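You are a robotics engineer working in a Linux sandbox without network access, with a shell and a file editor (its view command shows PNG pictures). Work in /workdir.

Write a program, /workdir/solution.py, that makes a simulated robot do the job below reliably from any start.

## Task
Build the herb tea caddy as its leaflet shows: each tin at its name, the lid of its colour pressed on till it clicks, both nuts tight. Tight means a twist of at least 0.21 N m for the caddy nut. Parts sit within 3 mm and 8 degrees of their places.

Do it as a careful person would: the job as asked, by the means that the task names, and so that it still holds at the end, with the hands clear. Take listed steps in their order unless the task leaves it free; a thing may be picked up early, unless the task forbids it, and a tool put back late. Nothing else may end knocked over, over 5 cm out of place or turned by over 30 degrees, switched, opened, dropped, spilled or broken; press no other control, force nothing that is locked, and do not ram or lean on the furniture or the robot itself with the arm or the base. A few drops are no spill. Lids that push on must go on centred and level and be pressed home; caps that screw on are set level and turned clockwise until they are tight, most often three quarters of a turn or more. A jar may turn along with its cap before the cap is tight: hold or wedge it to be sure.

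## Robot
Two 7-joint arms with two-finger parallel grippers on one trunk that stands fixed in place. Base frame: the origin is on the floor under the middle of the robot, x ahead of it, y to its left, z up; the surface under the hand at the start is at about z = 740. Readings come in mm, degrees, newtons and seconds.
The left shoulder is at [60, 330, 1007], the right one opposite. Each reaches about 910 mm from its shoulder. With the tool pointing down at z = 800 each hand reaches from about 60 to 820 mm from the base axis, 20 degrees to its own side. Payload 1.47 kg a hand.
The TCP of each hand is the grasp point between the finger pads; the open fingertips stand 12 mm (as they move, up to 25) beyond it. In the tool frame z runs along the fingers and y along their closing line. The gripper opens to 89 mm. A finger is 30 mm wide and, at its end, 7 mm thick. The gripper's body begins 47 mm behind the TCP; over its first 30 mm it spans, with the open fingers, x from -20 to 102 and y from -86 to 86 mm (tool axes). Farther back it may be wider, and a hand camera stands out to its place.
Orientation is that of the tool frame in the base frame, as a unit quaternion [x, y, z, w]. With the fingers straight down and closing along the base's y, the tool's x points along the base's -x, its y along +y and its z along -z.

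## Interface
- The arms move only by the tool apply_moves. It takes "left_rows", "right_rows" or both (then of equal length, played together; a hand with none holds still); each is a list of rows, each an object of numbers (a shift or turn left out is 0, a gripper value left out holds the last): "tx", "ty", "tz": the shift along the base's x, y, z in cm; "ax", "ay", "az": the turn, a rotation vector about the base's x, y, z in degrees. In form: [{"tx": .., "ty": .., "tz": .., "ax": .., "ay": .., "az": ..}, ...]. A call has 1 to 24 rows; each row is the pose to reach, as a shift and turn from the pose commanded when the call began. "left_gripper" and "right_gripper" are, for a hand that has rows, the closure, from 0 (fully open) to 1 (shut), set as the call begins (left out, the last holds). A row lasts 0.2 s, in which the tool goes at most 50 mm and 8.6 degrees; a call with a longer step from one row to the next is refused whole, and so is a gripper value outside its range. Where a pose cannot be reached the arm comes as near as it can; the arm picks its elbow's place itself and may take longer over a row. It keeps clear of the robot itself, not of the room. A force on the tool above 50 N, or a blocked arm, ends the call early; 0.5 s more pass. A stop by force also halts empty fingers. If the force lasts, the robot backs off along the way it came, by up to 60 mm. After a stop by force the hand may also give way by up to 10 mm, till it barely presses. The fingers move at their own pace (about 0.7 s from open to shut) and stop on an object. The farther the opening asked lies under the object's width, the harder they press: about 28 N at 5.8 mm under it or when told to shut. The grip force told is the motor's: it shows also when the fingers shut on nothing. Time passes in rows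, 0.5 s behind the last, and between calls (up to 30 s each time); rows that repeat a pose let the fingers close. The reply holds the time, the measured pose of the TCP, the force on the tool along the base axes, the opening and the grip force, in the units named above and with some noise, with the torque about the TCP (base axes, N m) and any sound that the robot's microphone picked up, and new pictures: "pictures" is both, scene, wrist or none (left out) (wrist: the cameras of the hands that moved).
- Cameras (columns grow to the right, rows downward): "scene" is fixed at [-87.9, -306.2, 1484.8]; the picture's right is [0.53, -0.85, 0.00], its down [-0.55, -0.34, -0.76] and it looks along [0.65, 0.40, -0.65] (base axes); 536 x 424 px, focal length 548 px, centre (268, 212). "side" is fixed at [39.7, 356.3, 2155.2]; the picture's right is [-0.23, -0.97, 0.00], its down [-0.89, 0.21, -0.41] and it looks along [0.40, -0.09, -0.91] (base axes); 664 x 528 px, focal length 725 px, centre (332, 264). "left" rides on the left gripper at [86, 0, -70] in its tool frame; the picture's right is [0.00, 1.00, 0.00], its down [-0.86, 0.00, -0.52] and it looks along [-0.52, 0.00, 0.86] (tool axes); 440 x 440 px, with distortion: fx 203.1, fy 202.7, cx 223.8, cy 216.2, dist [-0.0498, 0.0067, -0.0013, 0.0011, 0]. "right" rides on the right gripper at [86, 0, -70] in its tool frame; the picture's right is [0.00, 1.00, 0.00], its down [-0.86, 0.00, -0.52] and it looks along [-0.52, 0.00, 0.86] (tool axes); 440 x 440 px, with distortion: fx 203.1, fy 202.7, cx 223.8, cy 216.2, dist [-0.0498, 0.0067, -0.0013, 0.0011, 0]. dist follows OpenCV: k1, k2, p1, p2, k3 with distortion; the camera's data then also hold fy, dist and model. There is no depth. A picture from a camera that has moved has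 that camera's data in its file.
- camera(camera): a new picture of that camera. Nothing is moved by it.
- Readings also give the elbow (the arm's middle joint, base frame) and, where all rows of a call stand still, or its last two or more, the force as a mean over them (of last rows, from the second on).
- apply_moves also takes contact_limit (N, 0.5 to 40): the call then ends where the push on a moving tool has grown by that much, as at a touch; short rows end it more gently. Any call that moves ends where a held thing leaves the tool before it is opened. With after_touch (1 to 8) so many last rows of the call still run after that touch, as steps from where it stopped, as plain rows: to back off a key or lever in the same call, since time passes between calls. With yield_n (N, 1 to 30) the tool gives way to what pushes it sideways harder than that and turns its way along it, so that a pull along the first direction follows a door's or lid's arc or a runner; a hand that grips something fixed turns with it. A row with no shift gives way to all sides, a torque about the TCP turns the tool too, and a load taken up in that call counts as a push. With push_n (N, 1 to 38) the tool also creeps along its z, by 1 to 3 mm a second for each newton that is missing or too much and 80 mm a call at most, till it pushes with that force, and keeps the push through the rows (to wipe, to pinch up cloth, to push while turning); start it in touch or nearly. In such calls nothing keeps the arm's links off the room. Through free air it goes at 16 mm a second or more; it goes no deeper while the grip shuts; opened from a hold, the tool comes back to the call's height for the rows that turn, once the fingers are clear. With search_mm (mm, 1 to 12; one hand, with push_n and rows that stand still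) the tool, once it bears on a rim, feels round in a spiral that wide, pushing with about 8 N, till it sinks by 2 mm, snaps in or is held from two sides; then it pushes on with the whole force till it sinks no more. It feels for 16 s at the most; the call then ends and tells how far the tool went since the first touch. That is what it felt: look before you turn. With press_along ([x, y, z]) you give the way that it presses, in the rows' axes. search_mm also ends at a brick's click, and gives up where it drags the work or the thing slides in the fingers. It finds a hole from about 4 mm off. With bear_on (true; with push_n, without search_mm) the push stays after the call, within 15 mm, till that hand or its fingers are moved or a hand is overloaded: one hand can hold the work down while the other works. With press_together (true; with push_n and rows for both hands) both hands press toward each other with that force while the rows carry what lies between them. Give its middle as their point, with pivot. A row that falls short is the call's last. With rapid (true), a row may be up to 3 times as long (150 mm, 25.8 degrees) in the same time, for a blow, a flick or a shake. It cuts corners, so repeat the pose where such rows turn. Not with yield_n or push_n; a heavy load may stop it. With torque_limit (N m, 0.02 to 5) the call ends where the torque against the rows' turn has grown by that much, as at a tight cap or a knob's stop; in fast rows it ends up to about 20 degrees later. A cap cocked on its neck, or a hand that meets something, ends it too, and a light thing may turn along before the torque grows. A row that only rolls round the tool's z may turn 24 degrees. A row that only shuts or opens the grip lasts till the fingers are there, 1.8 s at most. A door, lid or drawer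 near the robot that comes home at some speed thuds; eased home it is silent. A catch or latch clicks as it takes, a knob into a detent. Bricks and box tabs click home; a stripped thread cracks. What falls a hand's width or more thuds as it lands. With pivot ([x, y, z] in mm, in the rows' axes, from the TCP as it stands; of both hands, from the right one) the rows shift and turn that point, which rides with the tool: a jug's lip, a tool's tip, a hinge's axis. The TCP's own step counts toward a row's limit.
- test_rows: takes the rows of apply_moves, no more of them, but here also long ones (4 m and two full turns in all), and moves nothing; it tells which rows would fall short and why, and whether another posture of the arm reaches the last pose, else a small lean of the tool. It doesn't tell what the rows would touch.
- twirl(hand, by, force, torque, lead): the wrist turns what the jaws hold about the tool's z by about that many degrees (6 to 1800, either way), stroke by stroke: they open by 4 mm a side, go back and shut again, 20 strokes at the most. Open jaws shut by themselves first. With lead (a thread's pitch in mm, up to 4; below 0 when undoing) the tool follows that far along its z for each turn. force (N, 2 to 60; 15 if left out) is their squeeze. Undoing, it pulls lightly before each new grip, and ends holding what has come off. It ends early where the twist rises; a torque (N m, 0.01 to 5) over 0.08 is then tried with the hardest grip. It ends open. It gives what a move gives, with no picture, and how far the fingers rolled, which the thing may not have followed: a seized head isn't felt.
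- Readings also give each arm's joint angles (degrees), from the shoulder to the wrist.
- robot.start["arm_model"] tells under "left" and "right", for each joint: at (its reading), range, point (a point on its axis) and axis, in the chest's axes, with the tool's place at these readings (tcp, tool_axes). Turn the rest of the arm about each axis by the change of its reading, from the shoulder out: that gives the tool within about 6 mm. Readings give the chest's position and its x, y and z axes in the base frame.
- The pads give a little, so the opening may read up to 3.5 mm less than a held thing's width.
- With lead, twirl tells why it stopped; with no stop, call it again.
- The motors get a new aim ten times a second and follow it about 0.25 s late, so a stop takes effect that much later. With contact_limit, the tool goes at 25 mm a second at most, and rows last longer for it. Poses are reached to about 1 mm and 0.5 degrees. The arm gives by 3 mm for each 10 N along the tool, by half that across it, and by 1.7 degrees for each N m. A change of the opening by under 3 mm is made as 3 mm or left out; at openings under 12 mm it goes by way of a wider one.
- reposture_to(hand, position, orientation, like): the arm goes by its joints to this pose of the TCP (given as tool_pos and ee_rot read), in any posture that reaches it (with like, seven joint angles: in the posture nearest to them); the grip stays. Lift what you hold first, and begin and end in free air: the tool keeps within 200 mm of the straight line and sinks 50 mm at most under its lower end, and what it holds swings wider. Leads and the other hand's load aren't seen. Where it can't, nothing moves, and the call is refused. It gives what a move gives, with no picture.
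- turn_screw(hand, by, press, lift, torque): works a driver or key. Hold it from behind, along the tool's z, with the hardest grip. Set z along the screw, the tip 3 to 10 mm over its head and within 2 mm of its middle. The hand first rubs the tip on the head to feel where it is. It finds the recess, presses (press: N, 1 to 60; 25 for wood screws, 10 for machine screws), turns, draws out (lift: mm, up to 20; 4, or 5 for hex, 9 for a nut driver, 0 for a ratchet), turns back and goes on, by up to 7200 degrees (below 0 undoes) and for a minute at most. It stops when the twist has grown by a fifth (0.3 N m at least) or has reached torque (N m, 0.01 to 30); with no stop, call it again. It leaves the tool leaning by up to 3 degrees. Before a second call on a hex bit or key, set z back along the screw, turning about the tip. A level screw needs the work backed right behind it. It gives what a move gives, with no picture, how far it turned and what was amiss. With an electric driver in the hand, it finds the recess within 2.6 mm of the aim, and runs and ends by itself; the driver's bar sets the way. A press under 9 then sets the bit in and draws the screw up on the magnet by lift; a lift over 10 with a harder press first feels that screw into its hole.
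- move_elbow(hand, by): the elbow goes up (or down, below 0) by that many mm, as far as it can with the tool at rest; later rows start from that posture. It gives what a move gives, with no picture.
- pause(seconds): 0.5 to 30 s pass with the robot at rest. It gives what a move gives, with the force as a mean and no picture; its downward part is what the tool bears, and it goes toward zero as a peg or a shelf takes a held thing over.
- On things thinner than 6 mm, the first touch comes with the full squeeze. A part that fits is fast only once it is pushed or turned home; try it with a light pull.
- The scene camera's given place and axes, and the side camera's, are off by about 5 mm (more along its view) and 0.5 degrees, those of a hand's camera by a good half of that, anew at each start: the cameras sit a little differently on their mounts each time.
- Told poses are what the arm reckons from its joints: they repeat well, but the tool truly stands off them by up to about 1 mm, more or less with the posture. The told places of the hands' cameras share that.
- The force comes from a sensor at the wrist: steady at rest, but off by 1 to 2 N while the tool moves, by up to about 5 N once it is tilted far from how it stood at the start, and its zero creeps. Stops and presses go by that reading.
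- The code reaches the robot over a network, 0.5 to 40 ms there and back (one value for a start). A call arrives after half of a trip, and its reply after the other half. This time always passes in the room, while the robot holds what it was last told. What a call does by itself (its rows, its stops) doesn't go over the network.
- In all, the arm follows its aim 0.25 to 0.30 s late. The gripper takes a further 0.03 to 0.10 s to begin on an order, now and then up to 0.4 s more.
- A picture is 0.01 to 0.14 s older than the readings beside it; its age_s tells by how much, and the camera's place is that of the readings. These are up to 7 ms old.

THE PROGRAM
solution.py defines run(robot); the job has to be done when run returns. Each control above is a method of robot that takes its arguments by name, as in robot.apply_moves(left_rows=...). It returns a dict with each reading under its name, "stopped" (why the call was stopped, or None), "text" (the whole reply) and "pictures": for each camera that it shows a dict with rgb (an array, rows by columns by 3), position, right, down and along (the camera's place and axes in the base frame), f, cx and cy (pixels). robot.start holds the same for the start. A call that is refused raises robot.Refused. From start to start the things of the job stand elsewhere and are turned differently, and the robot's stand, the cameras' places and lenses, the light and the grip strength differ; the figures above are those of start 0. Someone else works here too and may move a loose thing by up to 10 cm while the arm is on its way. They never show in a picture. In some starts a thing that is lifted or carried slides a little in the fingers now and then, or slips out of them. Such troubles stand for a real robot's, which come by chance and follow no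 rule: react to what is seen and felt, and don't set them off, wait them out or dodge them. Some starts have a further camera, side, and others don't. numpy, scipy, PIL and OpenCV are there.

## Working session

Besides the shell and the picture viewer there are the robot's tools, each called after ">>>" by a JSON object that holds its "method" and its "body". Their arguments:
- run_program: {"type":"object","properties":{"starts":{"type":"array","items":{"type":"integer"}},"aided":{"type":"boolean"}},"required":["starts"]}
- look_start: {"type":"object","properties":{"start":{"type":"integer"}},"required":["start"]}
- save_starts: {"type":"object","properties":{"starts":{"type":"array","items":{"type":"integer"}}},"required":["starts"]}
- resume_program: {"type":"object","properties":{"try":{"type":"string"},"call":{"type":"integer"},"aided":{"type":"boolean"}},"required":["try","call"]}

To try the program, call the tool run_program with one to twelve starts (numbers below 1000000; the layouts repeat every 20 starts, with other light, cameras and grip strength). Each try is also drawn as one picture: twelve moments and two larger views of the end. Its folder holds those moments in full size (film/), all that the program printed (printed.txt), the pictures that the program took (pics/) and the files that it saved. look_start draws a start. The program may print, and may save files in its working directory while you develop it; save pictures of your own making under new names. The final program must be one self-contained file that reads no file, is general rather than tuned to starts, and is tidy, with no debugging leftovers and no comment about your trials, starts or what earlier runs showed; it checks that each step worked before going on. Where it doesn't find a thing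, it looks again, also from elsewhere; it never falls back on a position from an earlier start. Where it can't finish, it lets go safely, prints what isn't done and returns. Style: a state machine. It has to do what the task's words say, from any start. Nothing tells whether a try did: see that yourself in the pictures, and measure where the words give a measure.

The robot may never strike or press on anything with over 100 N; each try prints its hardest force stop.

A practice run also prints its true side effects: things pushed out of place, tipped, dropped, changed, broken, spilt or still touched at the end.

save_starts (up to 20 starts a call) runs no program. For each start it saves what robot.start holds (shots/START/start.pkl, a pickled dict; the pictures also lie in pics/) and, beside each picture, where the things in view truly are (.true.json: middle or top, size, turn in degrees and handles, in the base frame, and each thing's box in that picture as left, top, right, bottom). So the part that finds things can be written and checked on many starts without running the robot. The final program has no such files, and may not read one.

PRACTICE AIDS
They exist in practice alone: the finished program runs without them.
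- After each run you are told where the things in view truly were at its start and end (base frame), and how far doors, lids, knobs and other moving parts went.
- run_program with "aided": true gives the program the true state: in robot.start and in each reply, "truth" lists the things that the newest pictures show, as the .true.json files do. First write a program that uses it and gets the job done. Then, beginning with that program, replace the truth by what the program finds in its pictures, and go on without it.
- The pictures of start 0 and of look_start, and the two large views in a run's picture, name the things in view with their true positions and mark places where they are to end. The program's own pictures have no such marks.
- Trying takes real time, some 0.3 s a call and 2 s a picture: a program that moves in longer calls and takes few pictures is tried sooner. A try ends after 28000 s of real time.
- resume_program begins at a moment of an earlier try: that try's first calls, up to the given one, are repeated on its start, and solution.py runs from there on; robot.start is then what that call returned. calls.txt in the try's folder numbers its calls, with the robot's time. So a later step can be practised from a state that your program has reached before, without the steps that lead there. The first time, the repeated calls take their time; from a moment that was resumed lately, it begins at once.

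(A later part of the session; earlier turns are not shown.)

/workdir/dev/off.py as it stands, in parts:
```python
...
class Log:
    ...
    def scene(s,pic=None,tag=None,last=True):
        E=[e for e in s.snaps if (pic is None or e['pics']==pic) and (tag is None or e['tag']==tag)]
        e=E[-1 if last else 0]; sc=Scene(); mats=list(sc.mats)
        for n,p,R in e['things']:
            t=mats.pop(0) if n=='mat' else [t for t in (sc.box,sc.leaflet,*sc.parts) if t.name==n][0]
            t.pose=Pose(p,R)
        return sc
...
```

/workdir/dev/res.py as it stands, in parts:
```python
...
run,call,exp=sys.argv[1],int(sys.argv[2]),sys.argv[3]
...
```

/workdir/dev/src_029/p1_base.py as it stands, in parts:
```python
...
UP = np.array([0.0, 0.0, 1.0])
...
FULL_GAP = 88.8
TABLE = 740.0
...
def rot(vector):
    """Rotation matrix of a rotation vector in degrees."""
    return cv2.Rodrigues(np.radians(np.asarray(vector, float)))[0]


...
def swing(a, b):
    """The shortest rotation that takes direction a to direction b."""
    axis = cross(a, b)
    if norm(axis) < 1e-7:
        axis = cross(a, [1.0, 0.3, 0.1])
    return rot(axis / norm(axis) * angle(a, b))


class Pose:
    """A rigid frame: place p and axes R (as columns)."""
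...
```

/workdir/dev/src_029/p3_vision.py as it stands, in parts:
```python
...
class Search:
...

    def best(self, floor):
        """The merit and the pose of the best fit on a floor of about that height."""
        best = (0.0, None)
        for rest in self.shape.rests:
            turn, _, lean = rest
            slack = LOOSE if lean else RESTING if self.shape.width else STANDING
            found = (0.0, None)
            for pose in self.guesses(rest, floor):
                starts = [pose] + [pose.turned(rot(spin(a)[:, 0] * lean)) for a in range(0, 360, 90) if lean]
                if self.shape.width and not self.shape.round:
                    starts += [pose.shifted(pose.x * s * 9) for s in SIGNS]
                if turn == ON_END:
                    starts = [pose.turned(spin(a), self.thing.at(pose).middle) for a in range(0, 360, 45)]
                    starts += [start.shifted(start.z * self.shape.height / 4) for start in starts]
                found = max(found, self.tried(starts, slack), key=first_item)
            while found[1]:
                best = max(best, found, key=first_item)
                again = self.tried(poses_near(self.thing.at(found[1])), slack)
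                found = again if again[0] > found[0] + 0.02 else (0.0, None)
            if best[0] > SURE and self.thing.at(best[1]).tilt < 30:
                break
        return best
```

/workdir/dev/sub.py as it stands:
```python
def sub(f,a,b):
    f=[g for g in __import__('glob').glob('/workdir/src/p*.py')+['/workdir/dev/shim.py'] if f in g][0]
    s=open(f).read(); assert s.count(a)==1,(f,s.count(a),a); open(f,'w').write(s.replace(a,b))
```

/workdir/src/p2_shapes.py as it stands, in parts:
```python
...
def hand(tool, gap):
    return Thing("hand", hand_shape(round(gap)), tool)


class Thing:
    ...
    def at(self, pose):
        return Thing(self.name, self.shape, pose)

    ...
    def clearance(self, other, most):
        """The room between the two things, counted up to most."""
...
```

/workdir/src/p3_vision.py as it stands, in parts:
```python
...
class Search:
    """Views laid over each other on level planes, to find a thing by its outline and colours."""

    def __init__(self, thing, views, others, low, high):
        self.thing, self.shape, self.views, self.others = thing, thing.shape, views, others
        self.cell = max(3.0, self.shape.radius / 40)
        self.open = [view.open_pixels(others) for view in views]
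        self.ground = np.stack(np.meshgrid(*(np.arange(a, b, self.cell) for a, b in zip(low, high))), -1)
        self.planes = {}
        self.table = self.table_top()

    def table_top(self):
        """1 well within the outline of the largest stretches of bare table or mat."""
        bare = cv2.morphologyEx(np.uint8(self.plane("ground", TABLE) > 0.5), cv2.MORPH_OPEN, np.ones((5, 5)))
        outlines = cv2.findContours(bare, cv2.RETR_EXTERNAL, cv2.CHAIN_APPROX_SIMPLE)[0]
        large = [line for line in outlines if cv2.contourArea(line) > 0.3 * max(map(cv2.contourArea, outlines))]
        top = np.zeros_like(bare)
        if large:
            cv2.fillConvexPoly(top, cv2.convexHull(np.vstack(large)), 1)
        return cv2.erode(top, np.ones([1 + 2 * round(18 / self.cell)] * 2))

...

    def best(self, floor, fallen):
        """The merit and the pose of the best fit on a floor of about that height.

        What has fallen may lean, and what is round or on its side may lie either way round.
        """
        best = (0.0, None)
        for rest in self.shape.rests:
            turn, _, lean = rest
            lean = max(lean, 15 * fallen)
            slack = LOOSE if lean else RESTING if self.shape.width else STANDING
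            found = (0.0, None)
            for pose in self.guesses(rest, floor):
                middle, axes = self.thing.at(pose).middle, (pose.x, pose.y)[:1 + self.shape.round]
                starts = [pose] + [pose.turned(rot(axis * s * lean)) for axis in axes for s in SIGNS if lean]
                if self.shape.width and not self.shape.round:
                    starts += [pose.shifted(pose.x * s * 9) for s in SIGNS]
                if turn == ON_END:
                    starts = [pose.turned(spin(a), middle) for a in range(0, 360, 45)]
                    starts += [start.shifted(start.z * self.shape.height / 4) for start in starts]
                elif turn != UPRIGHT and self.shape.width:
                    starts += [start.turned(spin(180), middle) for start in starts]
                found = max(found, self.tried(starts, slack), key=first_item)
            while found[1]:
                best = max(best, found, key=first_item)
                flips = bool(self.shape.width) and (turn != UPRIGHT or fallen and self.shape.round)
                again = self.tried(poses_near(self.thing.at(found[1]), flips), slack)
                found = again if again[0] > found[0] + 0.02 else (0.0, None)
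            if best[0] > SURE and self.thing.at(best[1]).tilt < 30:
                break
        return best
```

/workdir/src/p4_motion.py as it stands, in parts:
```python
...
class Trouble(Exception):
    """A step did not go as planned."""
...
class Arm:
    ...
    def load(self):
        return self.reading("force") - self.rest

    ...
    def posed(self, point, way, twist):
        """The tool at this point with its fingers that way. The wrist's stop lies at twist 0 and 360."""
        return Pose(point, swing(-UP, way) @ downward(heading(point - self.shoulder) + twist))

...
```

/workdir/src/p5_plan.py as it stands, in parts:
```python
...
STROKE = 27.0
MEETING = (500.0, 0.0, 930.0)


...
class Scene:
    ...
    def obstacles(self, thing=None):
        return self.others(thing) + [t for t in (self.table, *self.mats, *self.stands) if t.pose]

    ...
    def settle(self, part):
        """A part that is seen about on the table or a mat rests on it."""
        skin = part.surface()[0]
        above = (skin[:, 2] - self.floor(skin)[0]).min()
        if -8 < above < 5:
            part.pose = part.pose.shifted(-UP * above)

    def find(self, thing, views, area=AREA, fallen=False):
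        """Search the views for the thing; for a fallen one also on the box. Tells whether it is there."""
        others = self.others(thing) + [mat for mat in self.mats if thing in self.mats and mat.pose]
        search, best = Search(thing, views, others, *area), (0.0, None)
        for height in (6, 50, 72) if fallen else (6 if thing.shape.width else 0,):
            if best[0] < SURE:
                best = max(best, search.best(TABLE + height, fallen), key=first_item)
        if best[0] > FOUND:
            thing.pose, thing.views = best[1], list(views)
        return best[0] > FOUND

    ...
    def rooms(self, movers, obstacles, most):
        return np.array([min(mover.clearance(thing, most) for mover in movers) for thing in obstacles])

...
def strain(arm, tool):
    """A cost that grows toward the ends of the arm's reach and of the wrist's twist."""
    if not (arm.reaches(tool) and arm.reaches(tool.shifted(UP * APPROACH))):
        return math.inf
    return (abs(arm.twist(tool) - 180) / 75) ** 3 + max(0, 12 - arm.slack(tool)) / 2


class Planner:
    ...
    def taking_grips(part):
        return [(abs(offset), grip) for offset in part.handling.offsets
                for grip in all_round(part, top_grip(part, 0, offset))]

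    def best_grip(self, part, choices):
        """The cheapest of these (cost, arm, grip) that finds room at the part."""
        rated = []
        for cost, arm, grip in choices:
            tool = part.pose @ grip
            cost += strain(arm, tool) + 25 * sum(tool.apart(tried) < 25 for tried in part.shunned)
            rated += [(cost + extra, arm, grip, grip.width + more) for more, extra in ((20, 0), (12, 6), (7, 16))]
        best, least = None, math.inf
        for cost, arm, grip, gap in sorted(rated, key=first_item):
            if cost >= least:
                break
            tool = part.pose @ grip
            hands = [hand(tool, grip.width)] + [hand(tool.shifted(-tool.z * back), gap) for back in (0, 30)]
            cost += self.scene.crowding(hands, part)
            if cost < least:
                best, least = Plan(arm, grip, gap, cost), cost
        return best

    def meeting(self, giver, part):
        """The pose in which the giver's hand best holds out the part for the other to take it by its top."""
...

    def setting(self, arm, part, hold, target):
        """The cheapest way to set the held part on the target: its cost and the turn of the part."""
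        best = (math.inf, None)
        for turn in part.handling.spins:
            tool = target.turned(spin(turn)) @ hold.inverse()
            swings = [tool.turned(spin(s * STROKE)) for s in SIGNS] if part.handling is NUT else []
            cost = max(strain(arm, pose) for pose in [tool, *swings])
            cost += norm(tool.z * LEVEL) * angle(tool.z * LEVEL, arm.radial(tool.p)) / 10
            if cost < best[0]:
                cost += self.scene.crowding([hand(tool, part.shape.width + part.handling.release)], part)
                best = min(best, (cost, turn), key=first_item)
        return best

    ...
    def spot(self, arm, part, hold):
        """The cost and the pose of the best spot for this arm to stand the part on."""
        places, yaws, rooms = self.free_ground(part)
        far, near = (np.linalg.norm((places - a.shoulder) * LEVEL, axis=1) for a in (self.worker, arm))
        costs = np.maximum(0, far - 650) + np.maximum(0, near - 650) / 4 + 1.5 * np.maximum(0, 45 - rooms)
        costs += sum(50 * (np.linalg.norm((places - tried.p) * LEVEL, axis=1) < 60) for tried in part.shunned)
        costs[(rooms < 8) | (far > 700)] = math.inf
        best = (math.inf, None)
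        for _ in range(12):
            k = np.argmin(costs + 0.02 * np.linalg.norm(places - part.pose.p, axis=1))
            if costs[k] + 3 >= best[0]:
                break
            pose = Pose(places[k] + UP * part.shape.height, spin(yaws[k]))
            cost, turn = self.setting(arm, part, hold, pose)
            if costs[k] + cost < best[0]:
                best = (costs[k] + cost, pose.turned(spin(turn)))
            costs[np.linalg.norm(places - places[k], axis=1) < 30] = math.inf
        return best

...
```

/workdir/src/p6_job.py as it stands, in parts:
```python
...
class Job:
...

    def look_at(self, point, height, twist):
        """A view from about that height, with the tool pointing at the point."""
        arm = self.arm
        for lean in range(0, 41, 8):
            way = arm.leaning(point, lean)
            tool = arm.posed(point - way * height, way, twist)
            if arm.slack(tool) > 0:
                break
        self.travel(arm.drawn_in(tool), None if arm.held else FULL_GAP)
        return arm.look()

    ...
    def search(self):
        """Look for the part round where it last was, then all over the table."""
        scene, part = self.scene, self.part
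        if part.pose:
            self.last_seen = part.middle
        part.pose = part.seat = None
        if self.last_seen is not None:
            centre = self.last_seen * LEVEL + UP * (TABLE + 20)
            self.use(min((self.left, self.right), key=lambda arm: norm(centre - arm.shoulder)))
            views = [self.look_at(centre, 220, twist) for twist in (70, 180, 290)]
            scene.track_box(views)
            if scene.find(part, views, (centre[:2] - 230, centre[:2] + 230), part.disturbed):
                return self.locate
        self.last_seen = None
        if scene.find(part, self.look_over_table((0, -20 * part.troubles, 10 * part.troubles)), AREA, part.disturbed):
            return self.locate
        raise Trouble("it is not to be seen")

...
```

View /tmp/a.png

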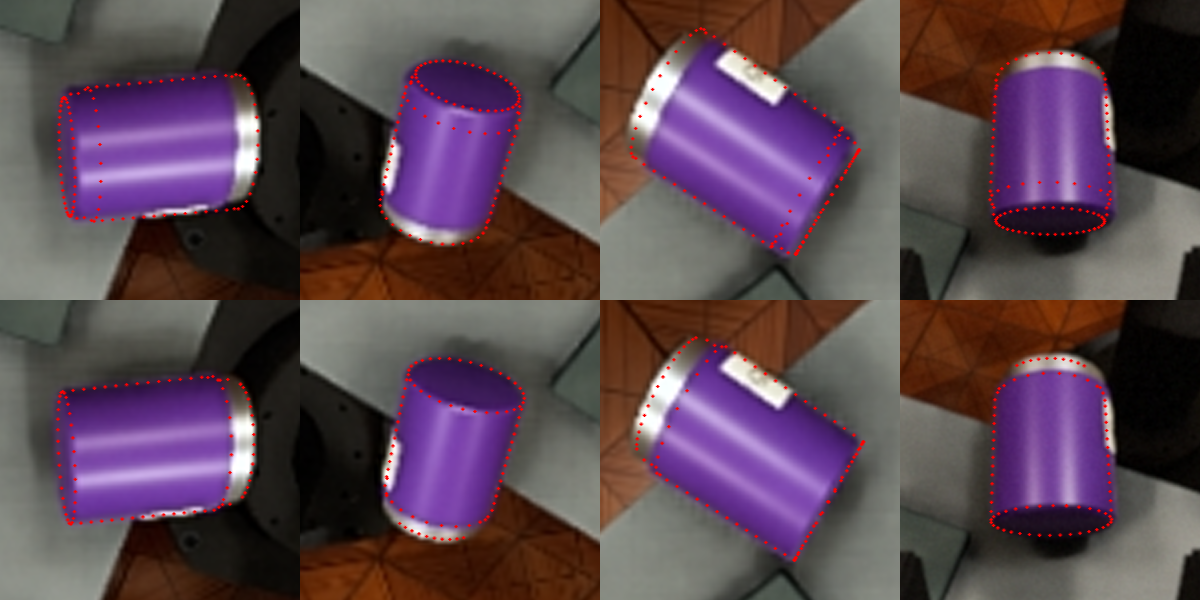

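```bash
cd /workdir && cat > /tmp/e.py <<'E'
exec(open('/workdir/dev/sub.py').read())
sub('p3','''    """Views laid over each other on level planes, to find a thing by its outline and colours."""

    def __init__(self, thing, views, others, low, high):
''','''    """Views laid over each other on level planes, to find a thing by its outline and colours.

    A thing that may have fallen can lean, and lie the other way up or at the table's very edge.
    """

    def __init__(self, thing, views, others, low, high, fallen):
''')
sub('p3','''        self.planes = {}
        self.table''','''        self.planes, self.fallen = {}, fallen
        self.table''')
sub('p3','''        """1 well within the outline of the largest stretches of bare table or mat."""''','''        """1 within the outline of the largest stretches of bare table or mat."""''')
sub('p3','''        return cv2.erode(top, np.ones([1 + 2 * round(18 / self.cell)] * 2))''','''        return (cv2.dilate if self.fallen else cv2.erode)(top, np.ones([1 + 2 * round(18 / self.cell)] * 2))''')
sub('p3','''    def best(self, floor, fallen):
        """The merit and the pose of the best fit on a floor of about that height.

        What has fallen may lean, and what is round or on its side may lie either way round.
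        """''','''    def best(self, floor):
        """The merit and the pose of the best fit on a floor of about that height."""''')
sub('p3','15 * fallen','15 * self.fallen')
sub('p3','or fallen and self.shape.round','or self.fallen and self.shape.round')
sub('p5','Search(thing, views, others, *area), (0.0','Search(thing, views, others, *area, fallen), (0.0')
sub('p5','search.best(TABLE + height, fallen)','search.best(TABLE + height)')
sub('p5','if -8 < above < 5:','if -12 < above < 5:')
sub('p5','MEETING = (500.0, 0.0, 930.0)\n','MEETING = np.array([560.0, 0.0, 880.0])\n')
s=open('/workdir/src/p5_plan.py').read()
a=s.index('        rated = []\n        for cost, grip in self.taking_grips'); b=s.index('    def setting(')
s=s[:a]+'''        rated = []
        for cost, grip in self.taking_grips(part):
            room = hand(grip, grip.width + 12).clearance(hand(own, giver.width), 8.0)
            facing = swing(own.z - grip.z, [0, -giver.side, 0])
            for turn, rise in itertools.product(range(0, 360, 15), (0, 40, 80, 120)) if room > -1 else ():
                pose = Pose(MEETING + UP * rise, rot((0, turn, 0)) @ facing)
                giving, taking = pose @ own, pose @ grip
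                upward = (giving.z + taking.z) @ [-0.5, 0, 1] - (giving.x + taking.x)[2] / 4
                effort = strain(giver, giving) + strain(taker, taking) + 10 * upward + rise / 10
                rated.append((cost - room + effort, pose, grip))
        for cost, pose, grip in sorted(rated, key=first_item):
            movers = [part.at(pose), hand(pose @ own, FULL_GAP), hand(pose @ grip, FULL_GAP)]
            if cost < math.inf and self.scene.rooms(movers, self.scene.obstacles(part), 40.0).min() > 30:
                return pose @ own
        raise Trouble("it cannot be handed over")

'''+s[b:]
open('/workdir/src/p5_plan.py','w').write(s)
sub('p6','''    def look_at(self, point, height, twist):
        """A view from about that height, with the tool pointing at the point."""''','''    def look_at(self, point, height, twist, back=0):
        """A view from about that height, with the tool pointing at the point or standing so far back from it."""''')
sub('p6','''            tool = arm.posed(point - way * height, way, twist)
''','''            tool = arm.posed(point - way * height, way, twist) @ Pose((back, 0, 0))
''')
sub('p6','self.look_at(centre, 220, twist) for twist in (70, 180, 290)','self.look_at(centre, 200, twist, 50) for twist in (70, 180, 290)')
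sub('p5','''        costs += sum(50''','''        costs += np.maximum(0, places[:, 0].min() + 80 - places[:, 0]) / 4
        costs += sum(50''')
E
python /tmp/e.py; export OMP_NUM_THREADS=1 OPENBLAS_NUM_THREADS=1; python dev/f1.py; cat > dev/x5.py <<'E'
def exp(job):
    global STOP_AFTER
    job.part.troubles = 1; job.lost = True
    STOP_AFTER = job.part.name
    job.run(job.recover)
E
python dev/res.py 029_start60 41 dev/x5.py
```

```text
long divider [507.3 521.8 753.3|-88/103] [525.1 522.4 757.4] 0.82 0.82 3.3s {'name': 'long divider', 'centre': [525.0, 522.0, 761.0], 'size': [179.0, 8.0, 37.0], 'yaw': -88.0, 'tilt': 115, 'foot_top_z': [748.0, 773.0]}
 settled [525.1 522.4 757.5]
plan left [522.4 444.6 780.8|-86/165] grip [77.8 23.5 -18.2|-8/90] w 36.5 gap 56.5 cost 135 spot None 1.4s
 give [607.7  37.  937.4] z [ 4.7 -7.1 -5.3] x [7.5 0.  6.6] tw 190 0.1s
plan right [556.8 -4.8 883.6|8/122] grip [0.0 0.0 6.8|-0/180] w 8.0 gap 28.0 cost 0 spot None 0.0s
 take z [ 4.7  7.1 -5.3] x [6.7 1.  7.3] tw 173
 spot 1.3743910230463074 [553.4 87.7 776.5|0/0] 0.0s
purple tin [407.6 -59.4 757.0|-157/89] [435.7 -48.9 756.5] 0.80 0.60 2.8s {'name': 'guayusa tin', 'centre': [437.0, -48.0, 763.0], 'size': [46.0, 46.0, 60.0], 'yaw': -69.0, 'tilt': 90, 'foot_top_z': [732.0, 794.0]}
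 settled [435.7 -48.9 763.5]
plan left [424.5 -53.1 774.9|-159/139] grip [-11.3 0.0 -17.8|-0/132] w 45.8 gap 65.8 cost 43 spot [547.4 237.7 800.0|165/0] 1.8s
pink tin [462.4 -4.9 793.2|-0/1] [463.   -4.9 763.2] 0.78 0.94 1.3s {'name': 'horchata tin', 'centre': [464.0, -5.0, 770.0], 'size': [46.0, 46.0, 60.0], 'yaw': -79.0, 'tilt': 0, 'foot_top_z': [740.0, 800.0]}
 settled [463.   -4.9 770.4]
plan left [462.3 -4.9 804.6|-45/179] grip [0.0 0.0 4.2|-45/180] w 45.8 gap 65.8 cost 5 spot None 0.1s
2000 lines
```

>>> {"method": "resume_program", "body": {"try": "029_start60", "call": 41, "aided": true}}

```text
start 60: the program ran to its end; ended at 251 s after 94 calls; force stops 0; side effects: none; picture: runs/030_start60/film.png
truly, at the start (base frame, mm): herb caddy box middle [554.0, 237.0, 774.0], turned 18.0 degrees; long divider middle [547.0, 523.0, 767.0], turned -89.0 degrees; cross divider middle [626.0, 596.0, 767.0], turned -89.0 degrees; cross divider middle [628.0, 452.0, 767.0], turned -89.0 degrees; chamomile tin middle [705.0, -182.0, 779.0], turned -90.0 degrees; mint tin middle [769.0, -91.0, 774.0], turned 3.0 degrees; horchata tin middle [695.0, -31.0, 779.0], turned 87.0 degrees; aniseed tin middle [620.0, -254.0, 770.0], turned -97.0 degrees; guayusa tin middle [623.0, -100.0, 779.0], turned -90.0 degrees; verbena tin middle [608.0, 13.0, 779.0], turned 14.0 degrees; caddy handle middle [751.0, 571.0, 786.0], turned -114.0 degrees; yellow tin lid middle [471.0, -243.0, 753.0], turned -107.0 degrees; green tin lid middle [465.0, -100.0, 756.0], turned -90.0 degrees; pink tin lid middle [465.0, -18.0, 756.0], turned -90.0 degrees; blue tin lid middle [543.0, -182.0, 756.0], turned -90.0 degrees; purple tin lid middle [543.0, -100.0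, 756.0], turned -90.0 degrees
truly, at the end (base frame, mm): herb caddy box middle [554.0, 237.0, 774.0], turned 18.0 degrees; long divider middle [502.0, 101.0, 744.0], turned 28.0 degrees; cross divider middle [626.0, 596.0, 767.0], turned -89.0 degrees; cross divider middle [628.0, 452.0, 767.0], turned -89.0 degrees; chamomile tin middle [705.0, -182.0, 779.0], turned -90.0 degrees; mint tin middle [769.0, -91.0, 774.0], turned 3.0 degrees; horchata tin middle [695.0, -31.0, 779.0], turned 87.0 degrees; aniseed tin middle [620.0, -254.0, 770.0], turned -97.0 degrees; guayusa tin middle [623.0, -100.0, 779.0], turned -90.0 degrees; verbena tin middle [608.0, 13.0, 779.0], turned 14.0 degrees; caddy handle middle [751.0, 571.0, 786.0], turned -114.0 degrees; yellow tin lid middle [471.0, -243.0, 753.0], turned -106.0 degrees; green tin lid middle [465.0, -100.0, 756.0], turned -90.0 degrees; pink tin lid middle [465.0, -18.0, 756.0], turned -90.0 degrees; blue tin lid middle [543.0, -182.0, 756.0], turned -90.0 degrees; purple tin lid middle [543.0, -100.0, 756.0], turned -90.0 degrees
                                                                                                                                                                                                                                                                                                                                                                                                                                                                                                                                                                                                                                                                                                                                                                                                                                                                                                                                                                                                                                                                                                                                                                                                                                                                                                                                         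                                                                                                                                                                                                                                                                                                                                                                                                                                                                                                                                                                                                                                                                                          
rss 208 MB
SUMMARY calls 94 pics 19 clock 251 cpu 14 searches 2; skipped None; miss None; not done ['long divider', 'first cross divider', 'second cross divider']; troubles ['long divider/pick: the fingers shut to 18 mm', 'long divider/aim: the right arm fell short', 'long divider/aim: the right arm fell short', 'long divider/aim: the right arm fell short', 'long divider/aim: the right arm fell short', 'long divider/aim: the right arm fell short', 'long divider/aim: the right arm fell short', 'long divider/aim: the right arm fell short']
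```

```bash
cd /workdir && W=175 ./lg 030_start60 'RECOVER' 125 | sed 's/the commanded pose.*//' | grep -v '^long divider:'
```

```text
RECOVER: long divider  (t 99)
#3 l n2 {gr0.91} -> [547.5 482.1 888.6|80.6/0.2] F[-0.2, 0.6, 0.1] T-0.01 g8.0/0 
#4 l n2  -> [547.5 482.1 888.6|80.6/0.2] F[-0.3, 0.5, 0.1] T-0.01 g8.0/0 
SEARCH: long divider  (t 101)
#5 l n22 {gr0.0} -> [545.6 438.2 951.8|-71.9/0.2] F[0.2, 0.5, 0.1] T0.00 g88.8/0 
#6 l n4 {gr0.0} -> [545.1 431.2 959.6|-92.8/0.1] F[0.1, 0.8, 0.2] T0.00 g88.8/0 
#8 l n17 {gr0.0} -> [594.9 496.8 960.5|17.2/0.3] F[0.0, 0.2, 0.1] T0.00 g88.8/0 
#10 l n17 {gr0.0} -> [517.1 521.8 960.0|127.3/0.1] F[0.1, 0.5, 0.1] T0.00 g88.8/0 
refit box v5(3) ok e0.89 c0.59 d[-0.2 -0.4 -0. ] r[ 0.   0.  -0.2] -> [553.9 237.3 789.3|18.1/0.1]
true box d[-0.1  0.3  0.3] yaw0.1
find long divider e0.85 c0.80 [507.8 521.8 753.0|-88.2/105.1] 4s
LOCATE: long divider  (t 115)
plan long divider left tool [521.8 444.6 781.1|-86.1/16.8] tw79 slack310 pitch90 gap56 spot None 1.4s
#12 l n18 {gr0.0} -> [525.3 521.8 877.6|11.5/0.1] F[0.2, 0.8, 0.3] T0.00 g88.8/0 
#14 l n18 {gr0.36} -> [503.9 434.5 848.4|-86.1/16.9] F[-1.0, -0.1, 1.0] T-0.01 g56.8/0 
refit long divider v7(5) ok e0.93 c0.84 d[ 0.4 -0.1 -0.1] r[ 0.3 -8.3  0.1] -> [508.2 521.6 752.9|-88.2/113.3]
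true long divider d[-0.   0.2 -0.8] tilt-2(115) yaw-0.2 
refit long divider v7(1) ok e0.88 c0.83 d[-0.2 -0.   0. ] r[-0. -0. -0.] -> [508.1 521.6 753.4|-88.2/113.3]
true long divider d[-0.2  0.2 -0.4] tilt-2(115) yaw-0.2 
flip? long divider as is e0.83 c0.83 flipped e0.69 c0.80 
plan long divider left tool [521.5 481.1 783.9|-89.8/14.1] tw73 slack267 pitch102 gap56 spot None 0.4s
#16 l n17 {gr0.0} -> [524.9 522.6 880.4|5.6/0.4] F[0.4, 0.8, -0.1] T0.01 g88.8/0 
#18 l n17 {gr0.36} -> [507.8 490.8 851.9|-89.8/13.9] F[-0.4, 0.5, 1.1] T0.00 g56.8/0 
refit long divider v9(7) ok e0.93 c0.89 d[ 0.2 -0.  -0.4] r[ 0.1 -2.2  0. ] -> [508.3 521.6 752.9|-88.2/115.5]
true long divider d[-0.3  0.2 -0.2] tilt0(115) yaw-0.2 
refit long divider v9(1) ok e0.94 c0.88 d[-0.2 -0.  -0. ] r[-0.   0.   0.1] -> [508.1 521.6 753.3|-88.1/115.5]
true long divider d[-0.4  0.2  0.2] tilt0(115) yaw-0.1 
flip? long divider as is e0.92 c0.89 flipped e0.67 c0.87 
PICK: long divider  (t 138)
#20 l n4  -> [511.0 486.9 822.6|-90.2/16.1] F[-1.1, 0.4, 1.2] T0.01 g56.8/0 
#21 l n11 {cl4} -> [520.5 481.4 784.5|-90.2/16.1] F[-1.0, 0.4, 1.4] T0.01 g56.8/0 
refit long divider v10(8) ok e0.92 c0.94 d[ 0.2  0.1 -0.2] r[-0.1  0.3 -0.1] -> [508.3 521.7 753.1|-88.2/115.2]
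true long divider d[-0.2  0.3 -0.1] tilt0(115) yaw-0.2 
refit long divider v10(1) ok e0.93 c0.94 d[-0.1  0.  -0. ] r[0. 0. 0.] -> [508.2 521.7 753.4|-88.1/115.2]
true long divider d[-0.3  0.3  0.2] tilt0(115) yaw-0.1 
#23 l n2 {gr1.0} -> [523.3 482.2 793.1|-90.0/15.8] F[-2.2, -0.6, 15.2] T0.04 g18.0/28 
!!TROUBLE the fingers shut to 18 mm
RECOVER: long divider  (t 144)
#24 l n2 {gr0.71} -> [523.3 482.3 794.8|-89.9/15.6] F[-0.7, 0.6, 1.0] T-0.01 g26.0/0 
#25 l n3  -> [502.6 490.5 857.2|-89.9/15.8] F[-0.7, 0.4, 0.8] T0.00 g26.0/0 
SEARCH: long divider  (t 147)
#26 l n6 {gr0.0} -> [526.7 473.0 960.5|-87.2/0.2] F[0.0, 0.5, 0.1] T0.00 g88.8/0 
#28 l n17 {gr0.0} -> [570.8 541.7 959.8|22.3/0.1] F[0.2, 0.2, 0.2] T0.01 g88.8/0 
#30 l n17 {gr0.0} -> [490.7 558.7 959.8|132.4/0.3] F[0.1, 0.7, 0.3] T0.00 g88.8/0 
refit box v13(3) ok e0.95 c0.50 d[-0.1  0.1 -0. ] r[ 0.   0.  -0.1] -> [553.8 237.4 789.3|18.0/0.1]
true box d[-0.2  0.4  0.3] yaw-0.0
find long divider e0.90 c0.80 [508.4 522.9 753.0|-89.6/106.0] 4s
LOCATE: long divider  (t 157)
plan long divider left tool [520.1 445.3 780.7|-87.3/17.9] tw78 slack315 pitch90 gap56 spot None 1.4s
#32 l n19 {gr0.0} -> [525.9 523.5 877.7|10.0/0.1] F[-0.5, 0.6, 0.2] T0.00 g88.8/0 
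#34 l n18 {gr0.36} -> [500.7 434.8 847.3|-87.3/17.8] F[-1.3, -0.7, 1.1] T0.00 g56.8/0 
refit long divider v15(5) ok e0.61 c0.89 d[-0.1  0.1 -0.1] r[ 0.3  0.6 -0.1] -> [508.3 523.1 752.9|-89.6/105.4]
true long divider d[ 0.9  0.2 -3.2] tilt-12(117) yaw0.4 MISS
refit long divider v15(1) ok e0.82 c0.89 d[-0.1  1.8  0. ] r[-0.  -0.  -0.1] -> [508.2 524.8 753.2|-89.7/105.4]
true long divider d[ 0.8  1.9 -3. ] tilt-12(117) yaw0.3 MISS
flip? long divider as is e0.68 c0.81 flipped e0.50 c0.76 
PICK: long divider  (t 171)
#36 l n4  -> [509.8 440.9 818.6|-87.4/17.4] F[-1.2, -0.7, 1.1] T0.00 g56.8/0 
#37 l n11 {cl4} -> [520.4 447.3 780.5|-87.4/17.4] F[-0.9, -0.2, 1.2] T-0.01 g56.8/0 
refit long divider v16(6) ok e0.91 c0.77 d[ 0.8 -1.9 -0.5] r[  0.  -12.5   0. ] -> [509.0 523.0 752.7|-89.6/117.9]
true long divider d[0.1 0.  0.2] tilt1(117) yaw0.4 
refit long divider v16(1) ok e0.92 c0.77 d[-0.1 -0.1 -0. ] r[-0.   0.   0.1] -> [509.0 522.8 752.8|-89.6/117.9]
true long divider d[ 0.1 -0.1  0.3] tilt1(117) yaw0.4 
#39 l n3 {cl4} -> [515.3 444.7 781.6|-87.4/17.4] F[-1.1, -0.4, 1.3] T0.00 g56.8/0 
#40 l n2 {gr1.0} -> [515.2 444.6 781.6|-87.4/17.4] F[-1.1, -0.3, 1.2] T-0.01 g37.6/28 
#41 l n7  -> [515.0 444.6 851.9|-87.4/17.4] F[-1.0, -0.1, 0.7] T-0.02 g37.6/28 
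CARRY: long divider  (t 180)
HOLD_OUT: long divider  (t 180)
refit long divider v17(1) ok e0.86 c0.72 d[-0.2 -1.7 -0.7] r[-1.2  0.5  1.2] -> [505.7 522.8 823.0|-90.7/116.5]
true long divider d[ 0.1 -0.4  1.1] tilt1(116) yaw0.3 
#43 l n22  -> [608.1 38.5 936.9|-0.4/61.5] F[-2.5, 0.7, 1.4] T0.25 g37.6/28 
#44 l n1  -> [608.0 38.5 937.1|-0.5/61.5] F[-2.5, 0.7, 1.5] T0.25 g37.6/27 
LOCATE: long divider  (t 186)
plan long divider right tool [557.0 -4.8 883.1|8.4/61.4] tw176 slack282 pitch0 gap28 spot None 0.0s
#45 r n16 {gr0.68} -> [527.5 -58.6 916.6|8.4/61.3] F[-0.5, 0.6, 0.1] T-0.06 g28.1/0 
refit long divider v18(1) ok e0.92 c0.89 d[ 0.4 -0.8  0.1] r[ 0.3  0.1 -0.5] -> [560.2 -0.4 880.0|7.6/61.6]
true long divider d[-0.   0.7  0.3] tilt1(61) yaw-0.4 
PICK: long divider  (t 189)
#47 r n4  -> [540.3 -36.5 901.7|7.4/61.7] F[-0.9, 0.2, 0.4] T-0.10 g28.1/0 
#48 r n11 {cl4} -> [557.8 -5.6 883.7|7.4/61.7] F[-0.4, 0.3, 0.5] T-0.07 g28.1/0 
refit long divider v19(1) ok e0.72 c0.73 d[-0.2 -0.4 -0.7] r[0.5 0.5 1.5] -> [560.0 -0.8 879.3|8.5/61.8]
true long divider d[-0.7  0.5 -0.3] tilt1(61) yaw0.5 
#50 r n2 {gr1.0} -> [557.6 -6.1 884.0|7.8/61.7] F[-1.3, 0.1, 1.1] T0.23 g8.4/28 
TAKE_OVER: long divider  (t 195)
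#51 l n2 {gr0.4} -> [608.6 37.1 936.7|-0.7/61.0] F[-2.6, 0.8, 1.9] T0.25 g53.2/0 
#52 l n7  -> [579.2 92.3 971.0|-0.6/61.0] F[-2.4, 0.9, 1.9] T0.22 g53.2/0 
#53 l n15  -> [299.7 519.9 1059.7|38.4/0.2] F[-0.1, 0.7, 0.1] T0.00 g53.2/0 
CARRY: long divider  (t 202)
SET_ASIDE: long divider  (t 202)
AIM: long divider  (t 202)
#54 r n16  -> [554.1 83.0 891.1|1.6/3.6] F[-0.2, -0.2, 0.0] T0.00 g8.0/28 right hand out of reach, approached as far as the arm can: row 13 (row 13: joint 1 at its end (1 is a
#55 r n2  -> [554.8 82.7 889.6|1.6/3.6] F[-0.1, -0.2, -0.1] T0.00 g8.0/28 right hand out of reach, approached as far as the arm can: row 1 (row 1: joint 1 at its end (1 is at 
#56 r n2  -> [554.7 82.7 887.0|1.1/3.2] F[-0.4, 0.2, -0.2] T0.00 g8.0/28 right hand out of reach, approached as far as the arm can: row 1 (row 1: joint 1 at its end (1 is at t
#57 r n2  -> [554.9 82.5 885.6|1.1/3.2] F[-0.3, 0.2, 0.0] T0.00 g8.0/28 right hand out of reach, approached as far as the arm can: row 1 (row 1: joint 1 at its end (1 is at th
!!TROUBLE the right arm fell short
RECOVER: long divider  (t 208)
#58 r n2  -> [554.9 82.5 885.5|1.1/3.2] F[-0.4, 0.3, 0.0] T-0.01 g8.0/28 
CARRY: long divider  (t 209)
SET_ASIDE: long divider  (t 209)
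AIM: long divider  (t 209)
#59 r n6  -> [554.6 82.4 890.8|1.1/3.2] F[-0.1, 0.2, -0.3] T-0.01 g8.0/28 right hand out of reach, approached as far as the arm can: row 3 (row 3: joint 1 at its end (1 is at 
#60 r n2  -> [554.9 81.7 888.3|1.2/3.2] F[-0.3, 0.1, 0.1] T0.00 g8.0/28 right hand out of reach, approached as far as the arm can: row 1 (row 1: joint 1 at its end (1 is at th
#61 r n2  -> [554.6 82.2 886.7|0.9/2.9] F[-0.6, 0.2, -0.1] T0.00 g8.0/28 right hand out of reach, approached as far as the arm can: row 1 (row 1: joint 1 at its end (1 is at t
#62 r n2  -> [553.9 81.9 875.8|0.4/2.6] F[-0.2, 0.0, -0.4] T0.00 g8.0/28 right hand out of reach, approached as far as the arm can: row 1 (row 1: joint 1 at its end (1 is at t
!!TROUBLE the right arm fell short
RECOVER: long divider  (t 213)
#63 r n2  -> [554.1 81.7 875.8|0.3/2.7] F[-0.3, 0.0, -0.1] T-0.01 g8.0/27 
SET_ASIDE: long divider  (t 214)
AIM: long divider  (t 214)
#64 r n6  -> [554.5 80.0 885.0|0.3/2.7] F[-0.3, -0.3, 0.1] T0.00 g8.0/29 right hand out of reach, approached as far as the arm can: row 1 (row 1: joint 1 at its end (1 is at t
#65 r n2  -> [554.6 80.2 884.2|0.3/2.7] F[-0.3, 0.0, -0.2] T0.00 g8.0/28 right hand out of reach, approached as far as the arm can: row 1 (row 1: joint 1 at its end (1 is at t
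#66 r n2  -> [554.6 80.1 882.7|0.3/2.7] F[-0.3, 0.0, 0.0] T0.01 g8.0/28 right hand out of reach, approached as far as the arm can: row 1 (row 1: joint 1 at its end (1 is at th
#67 r n2  -> [554.7 79.9 881.5|0.3/2.7] F[-0.2, 0.1, 0.0] T0.01 g8.0/28 right hand out of reach, approached as far as the arm can: row 1 (row 1: joint 1 at its end (1 is at th
!!TROUBLE the right arm fell short
RECOVER: long divider  (t 217)
#68 r n2  -> [554.8 79.9 881.7|0.3/2.7] F[-0.2, 0.2, 0.1] T0.00 g8.0/28 
CARRY: long divider  (t 218)
SET_ASIDE: long divider  (t 218)
AIM: long divider  (t 218)
#69 r n6  -> [555.1 78.7 890.3|-0.1/2.8] F[-0.3, -0.2, -0.4] T0.00 g8.0/28 right hand out of reach, approached as far as the arm can: row 3 (row 3: joint 1 at its end (1 is at
#70 r n2  -> [555.2 78.6 887.6|-0.3/2.7] F[-0.3, -0.5, -0.2] T0.00 g8.0/28 right hand out of reach, approached as far as the arm can: row 1 (row 1: joint 1 at its end (1 is at
```

```bash
cd /workdir && grep -m2 "out of reach" runs/030_start60/printed.txt | cut -c1-600; grep -h "out of reach" runs/02*/printed.txt | sed 's/.*F\[/F[/' | cut -c30-330 | sed 's/row [0-9]*//g; s/^[^ ]* [^ ]* //' | sort | uniq -c | sort -rn | head; python - <<'E'
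import pickle
st=pickle.load(open('/workdir/shots/0/start.pkl','rb'))
for h in ('left','right'):
    m=st['arm_model'][h]
    for j in m['joints'] if isinstance(m,dict) and 'joints' in m else m.items(): print(h,j)
E
cat dev/xarm.py | head -60
```

```text
      #54 r n16  -> [554.1 83.0 891.1|1.6/3.6] F[-0.2, -0.2, 0.0] T0.00 g8.0/28 right hand out of reach, approached as far as the arm can: row 13 (row 13: joint 1 at its end (1 is at the shoulder); short by 5.0 mm and 3.0 degrees)
      #55 r n2  -> [554.8 82.7 889.6|1.6/3.6] F[-0.1, -0.2, -0.1] T0.00 g8.0/28 right hand out of reach, approached as far as the arm can: row 1 (row 1: joint 1 at its end (1 is at the shoulder); short by 37.0 mm and 3.0 degrees)
      1 hand out of reach, approached as far as the arm can:  (: the arm is stretched; short by 3.0 mm and 0.0 degrees)
left ('at', [75.64, -23.51, -54.76, 120.12, -19.72, 74.87, -151.35])
left ('range', [[-175.0, 175.0], [-116.0, 118.0], [-175.0, 175.0], [-3.0, 181.0], [-175.0, 175.0], [-95.0, 178.0], [-175.0, 175.0]])
left ('point', [[60.0, 330.0, 0.0], [60.0, 330.0, 0.0], [31.0, 443.2, 268.7], [79.4, 426.9, 280.8], [399.0, 282.5, 261.7], [399.0, 282.5, 261.7], [465.7, 246.2, 164.7]])
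left ('axis', [[0.0, 0.0, -1.0], [0.9688, 0.248, 0.0], [0.0989, -0.3864, -0.917], [0.3732, 0.8687, -0.3258], [-0.8475, 0.462, 0.2611], [0.4787, 0.878, 0.0], [0.0001, 0.0, 1.0]])
left ('slides', [False, False, False, False, False, False, False])
left ('tcp', [465.7, 246.2, 14.9])
left ('tool_axes', [[-1.0, -0.001, 0.0001], [-0.001, 1.0, 0.0], [-0.0001, 0.0, -1.0]])
right ('at', [82.7, -28.31, -48.47, 118.46, -20.84, 81.72, -138.89])
right ('range', [[-175.0, 175.0], [-116.0, 118.0], [-175.0, 175.0], [-3.0, 181.0], [-175.0, 175.0], [-95.0, 178.0], [-175.0, 175.0]])
right ('point', [[60.0, -330.0, 0.0], [60.0, -330.0, 0.0], [42.3, -467.8, 258.0], [85.2, -442.4, 274.5], [367.0, -234.1, 297.0], [367.0, -234.1, 297.0], [424.3, -184.0, 200.1]])
right ('axis', [[0.0, 0.0, 1.0], [-0.9919, 0.1271, 0.0], [-0.0603, -0.4704, 0.8804], [-0.5739, 0.738, 0.355], [0.7467, 0.6496, -0.1432], [-0.656, 0.7547, 0.003], [-0.0013, 0.0029, -1.0]])
right ('slides', [False, False, False, False, False, False, False])
right ('tcp', [424.1, -183.5, 50.3])
right ('tool_axes', [[-1.0, 0.002, 0.0013], [0.002, 1.0, 0.0029], [-0.0013, 0.0029, -1.0]])
import pickle, time
np.set_printoptions(suppress=True,precision=1,linewidth=170)
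class XA:
    def __init__(s,W,name):
        s.W=W; s.r=W.r; s.n=name; m=s.r.start.get('arm_model')
        s.sh=np.array([60,330 if name=='left' else -330,1007.]); s.sg=1 if name=='left' else -1
    def rd(s,k): return s.W.last[s.n+'_'+k]
    @property
    def pose(s): return Pose(s.rd('tool_pos'),Rotation.from_quat(s.rd('ee_rot')).as_matrix())
    def outward(s,p,z):
        d=p-s.sh; return unit(d-z*(d@z))
    def twist(s,P):
        e=s.outward(P.p,P.z); return math.degrees(math.atan2(np.cross(e,-P.x)@-P.z,e@-P.x))%360
    def orient(s,p,z,tw):
        x=-(rot(-z*tw)@s.outward(p,z)); return Pose(p,np.array([x,np.cross(z,x),z]).T)
    def span(s,P): return norm(P.p-247*P.z-76*s.outward(P.p,P.z)-s.sh)
    def rows(s,rows,**kw):
        g=kw.pop('gap',None)
        if g is not None: kw[s.n+'_gripper']=float(np.clip(1-g/FULL_GAP,0,1))
        R=[dict(tx=d[0]/10,ty=d[1]/10,tz=d[2]/10,ax=a[0],ay=a[1],az=a[2]) for d,a in rows]
        s.W.last=s.r.apply_moves(**{s.n+'_rows':R},**kw); return s.W.last
    def show(s,tag=''):
        L=s.W.last; P=s.pose
        extra=[l for l in L['text'].split('\n') if not any(l.startswith(k) for k in('clock','left_','right_','chest','left joints','right joints'))]
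        print(tag,s.n[0],P.p,'yaw %.1f tilt %.1f'%(heading(-P.x),angle(P.z,-UP)),'F',s.rd('force'),'T',s.rd('wrist_torque'),'gap',s.rd('finger_gap'),s.rd('finger_force'),'|'.join(extra).replace('the force on the tool changed by as much as was asked; the commanded pose now lies on the row\'s line, as far along as the tool got','TOUCH')[:300])
    def go(s,G,gap=None,tag='go'):
        for it in range(6):
            P=s.pose; t0=s.twist(P); est=180+s.sg*s.rd('joint angles')[6]; t0=est+wrap(t0-est); t1=s.twist(G)
            n=max(1,math.ceil(norm(G.p-P.p)/40),math.ceil((abs(t1-t0)+angle(P.z,G.z)+angle((P.p-s.sh)*[1,1,0],(G.p-s.sh)*[1,1,0]))/7))
            rv=rotvec(swing(P.z,G.z)); rows=[]
            for k in list(range(1,min(n,22)+1)):
                Q=s.orient(P.p+(G.p-P.p)*k/n,rot(rv*k/n)@P.z,t0+(t1-t0)*k/n); rows.append((Q.p-P.p,rotvec(Q.R@P.R.T)))
            s.rows(rows+rows[-1:],gap=gap)
            if n<=22: break
        e=s.pose.p-G.p
        if tag: s.show(tag+' err %.1f'%norm(e))
    def rel(s,d,a=(0,0,0),step=30,hold=1,tag='rel',**kw):
        d=np.array(d,float);a=np.array(a,float); n=max(1,math.ceil(norm(d)/step),math.ceil(norm(a)/8))
        s.rows([(d*k/n,a*k/n) for k in list(range(1,n+1))+[n]*hold],**kw)
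        if tag: s.show(tag)
    def grip(s,gap): s.rel((0,0,0),hold=1,gap=gap,tag='grip')
    def shot(s,tag=''): return s.W.shot(s.n,tag)
    def look(s,tgt,yaw,height,lean=(0,0,0),tag=''):
        R=rot(lean)@downward(yaw); al=R@np.array([-0.35,0,0.937]); cam=np.array(tgt,float)+al*height/al[2]
        s.go(Pose(cam-R@[86,0,-70.],R),tag=''); s.shot(tag)
class XW:
    def __init__(s,r): s.r=r; s.last=r.start; s.shots=[]; s.L=XA(s,'left'); s.R=XA(s,'right')
    def shot(s,h,tag=''):
        pic=dict(s.r.camera(camera=h)['pictures'][h]); pic['tag']=tag; pic['cam']=h
        if h in('left','right'):
            a=s.L if h=='left' else s.R; pic['tool']=(a.pose.p,a.pose.R); pic['gap']=a.rd('finger_gap')
        s.shots.append(pic); pickle.dump(s.shots,open('shots.pkl','wb')); return pic
def truth(W,name,cam='left'):
    r=W.r.camera(camera=cam); pic=dict(r['pictures'][cam]); pic['tag']=name; pic['cam']=cam
    if cam in('left','right'):
        a=W.L if cam=='left' else W.R; pic['tool']=(a.pose.p,a.pose.R); pic['gap']=a.rd('finger_gap')
    pic['truth']=r.get('truth'); W.shots.append(pic); pickle.dump(W.shots,open('shots.pkl','wb'))
    T=r['truth']; T=T['things'] if isinstance(T,dict) else T
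    return [t for t in T if t['name']==name]
def wig(L,amp=1.2,yw=.6,n=3):
```

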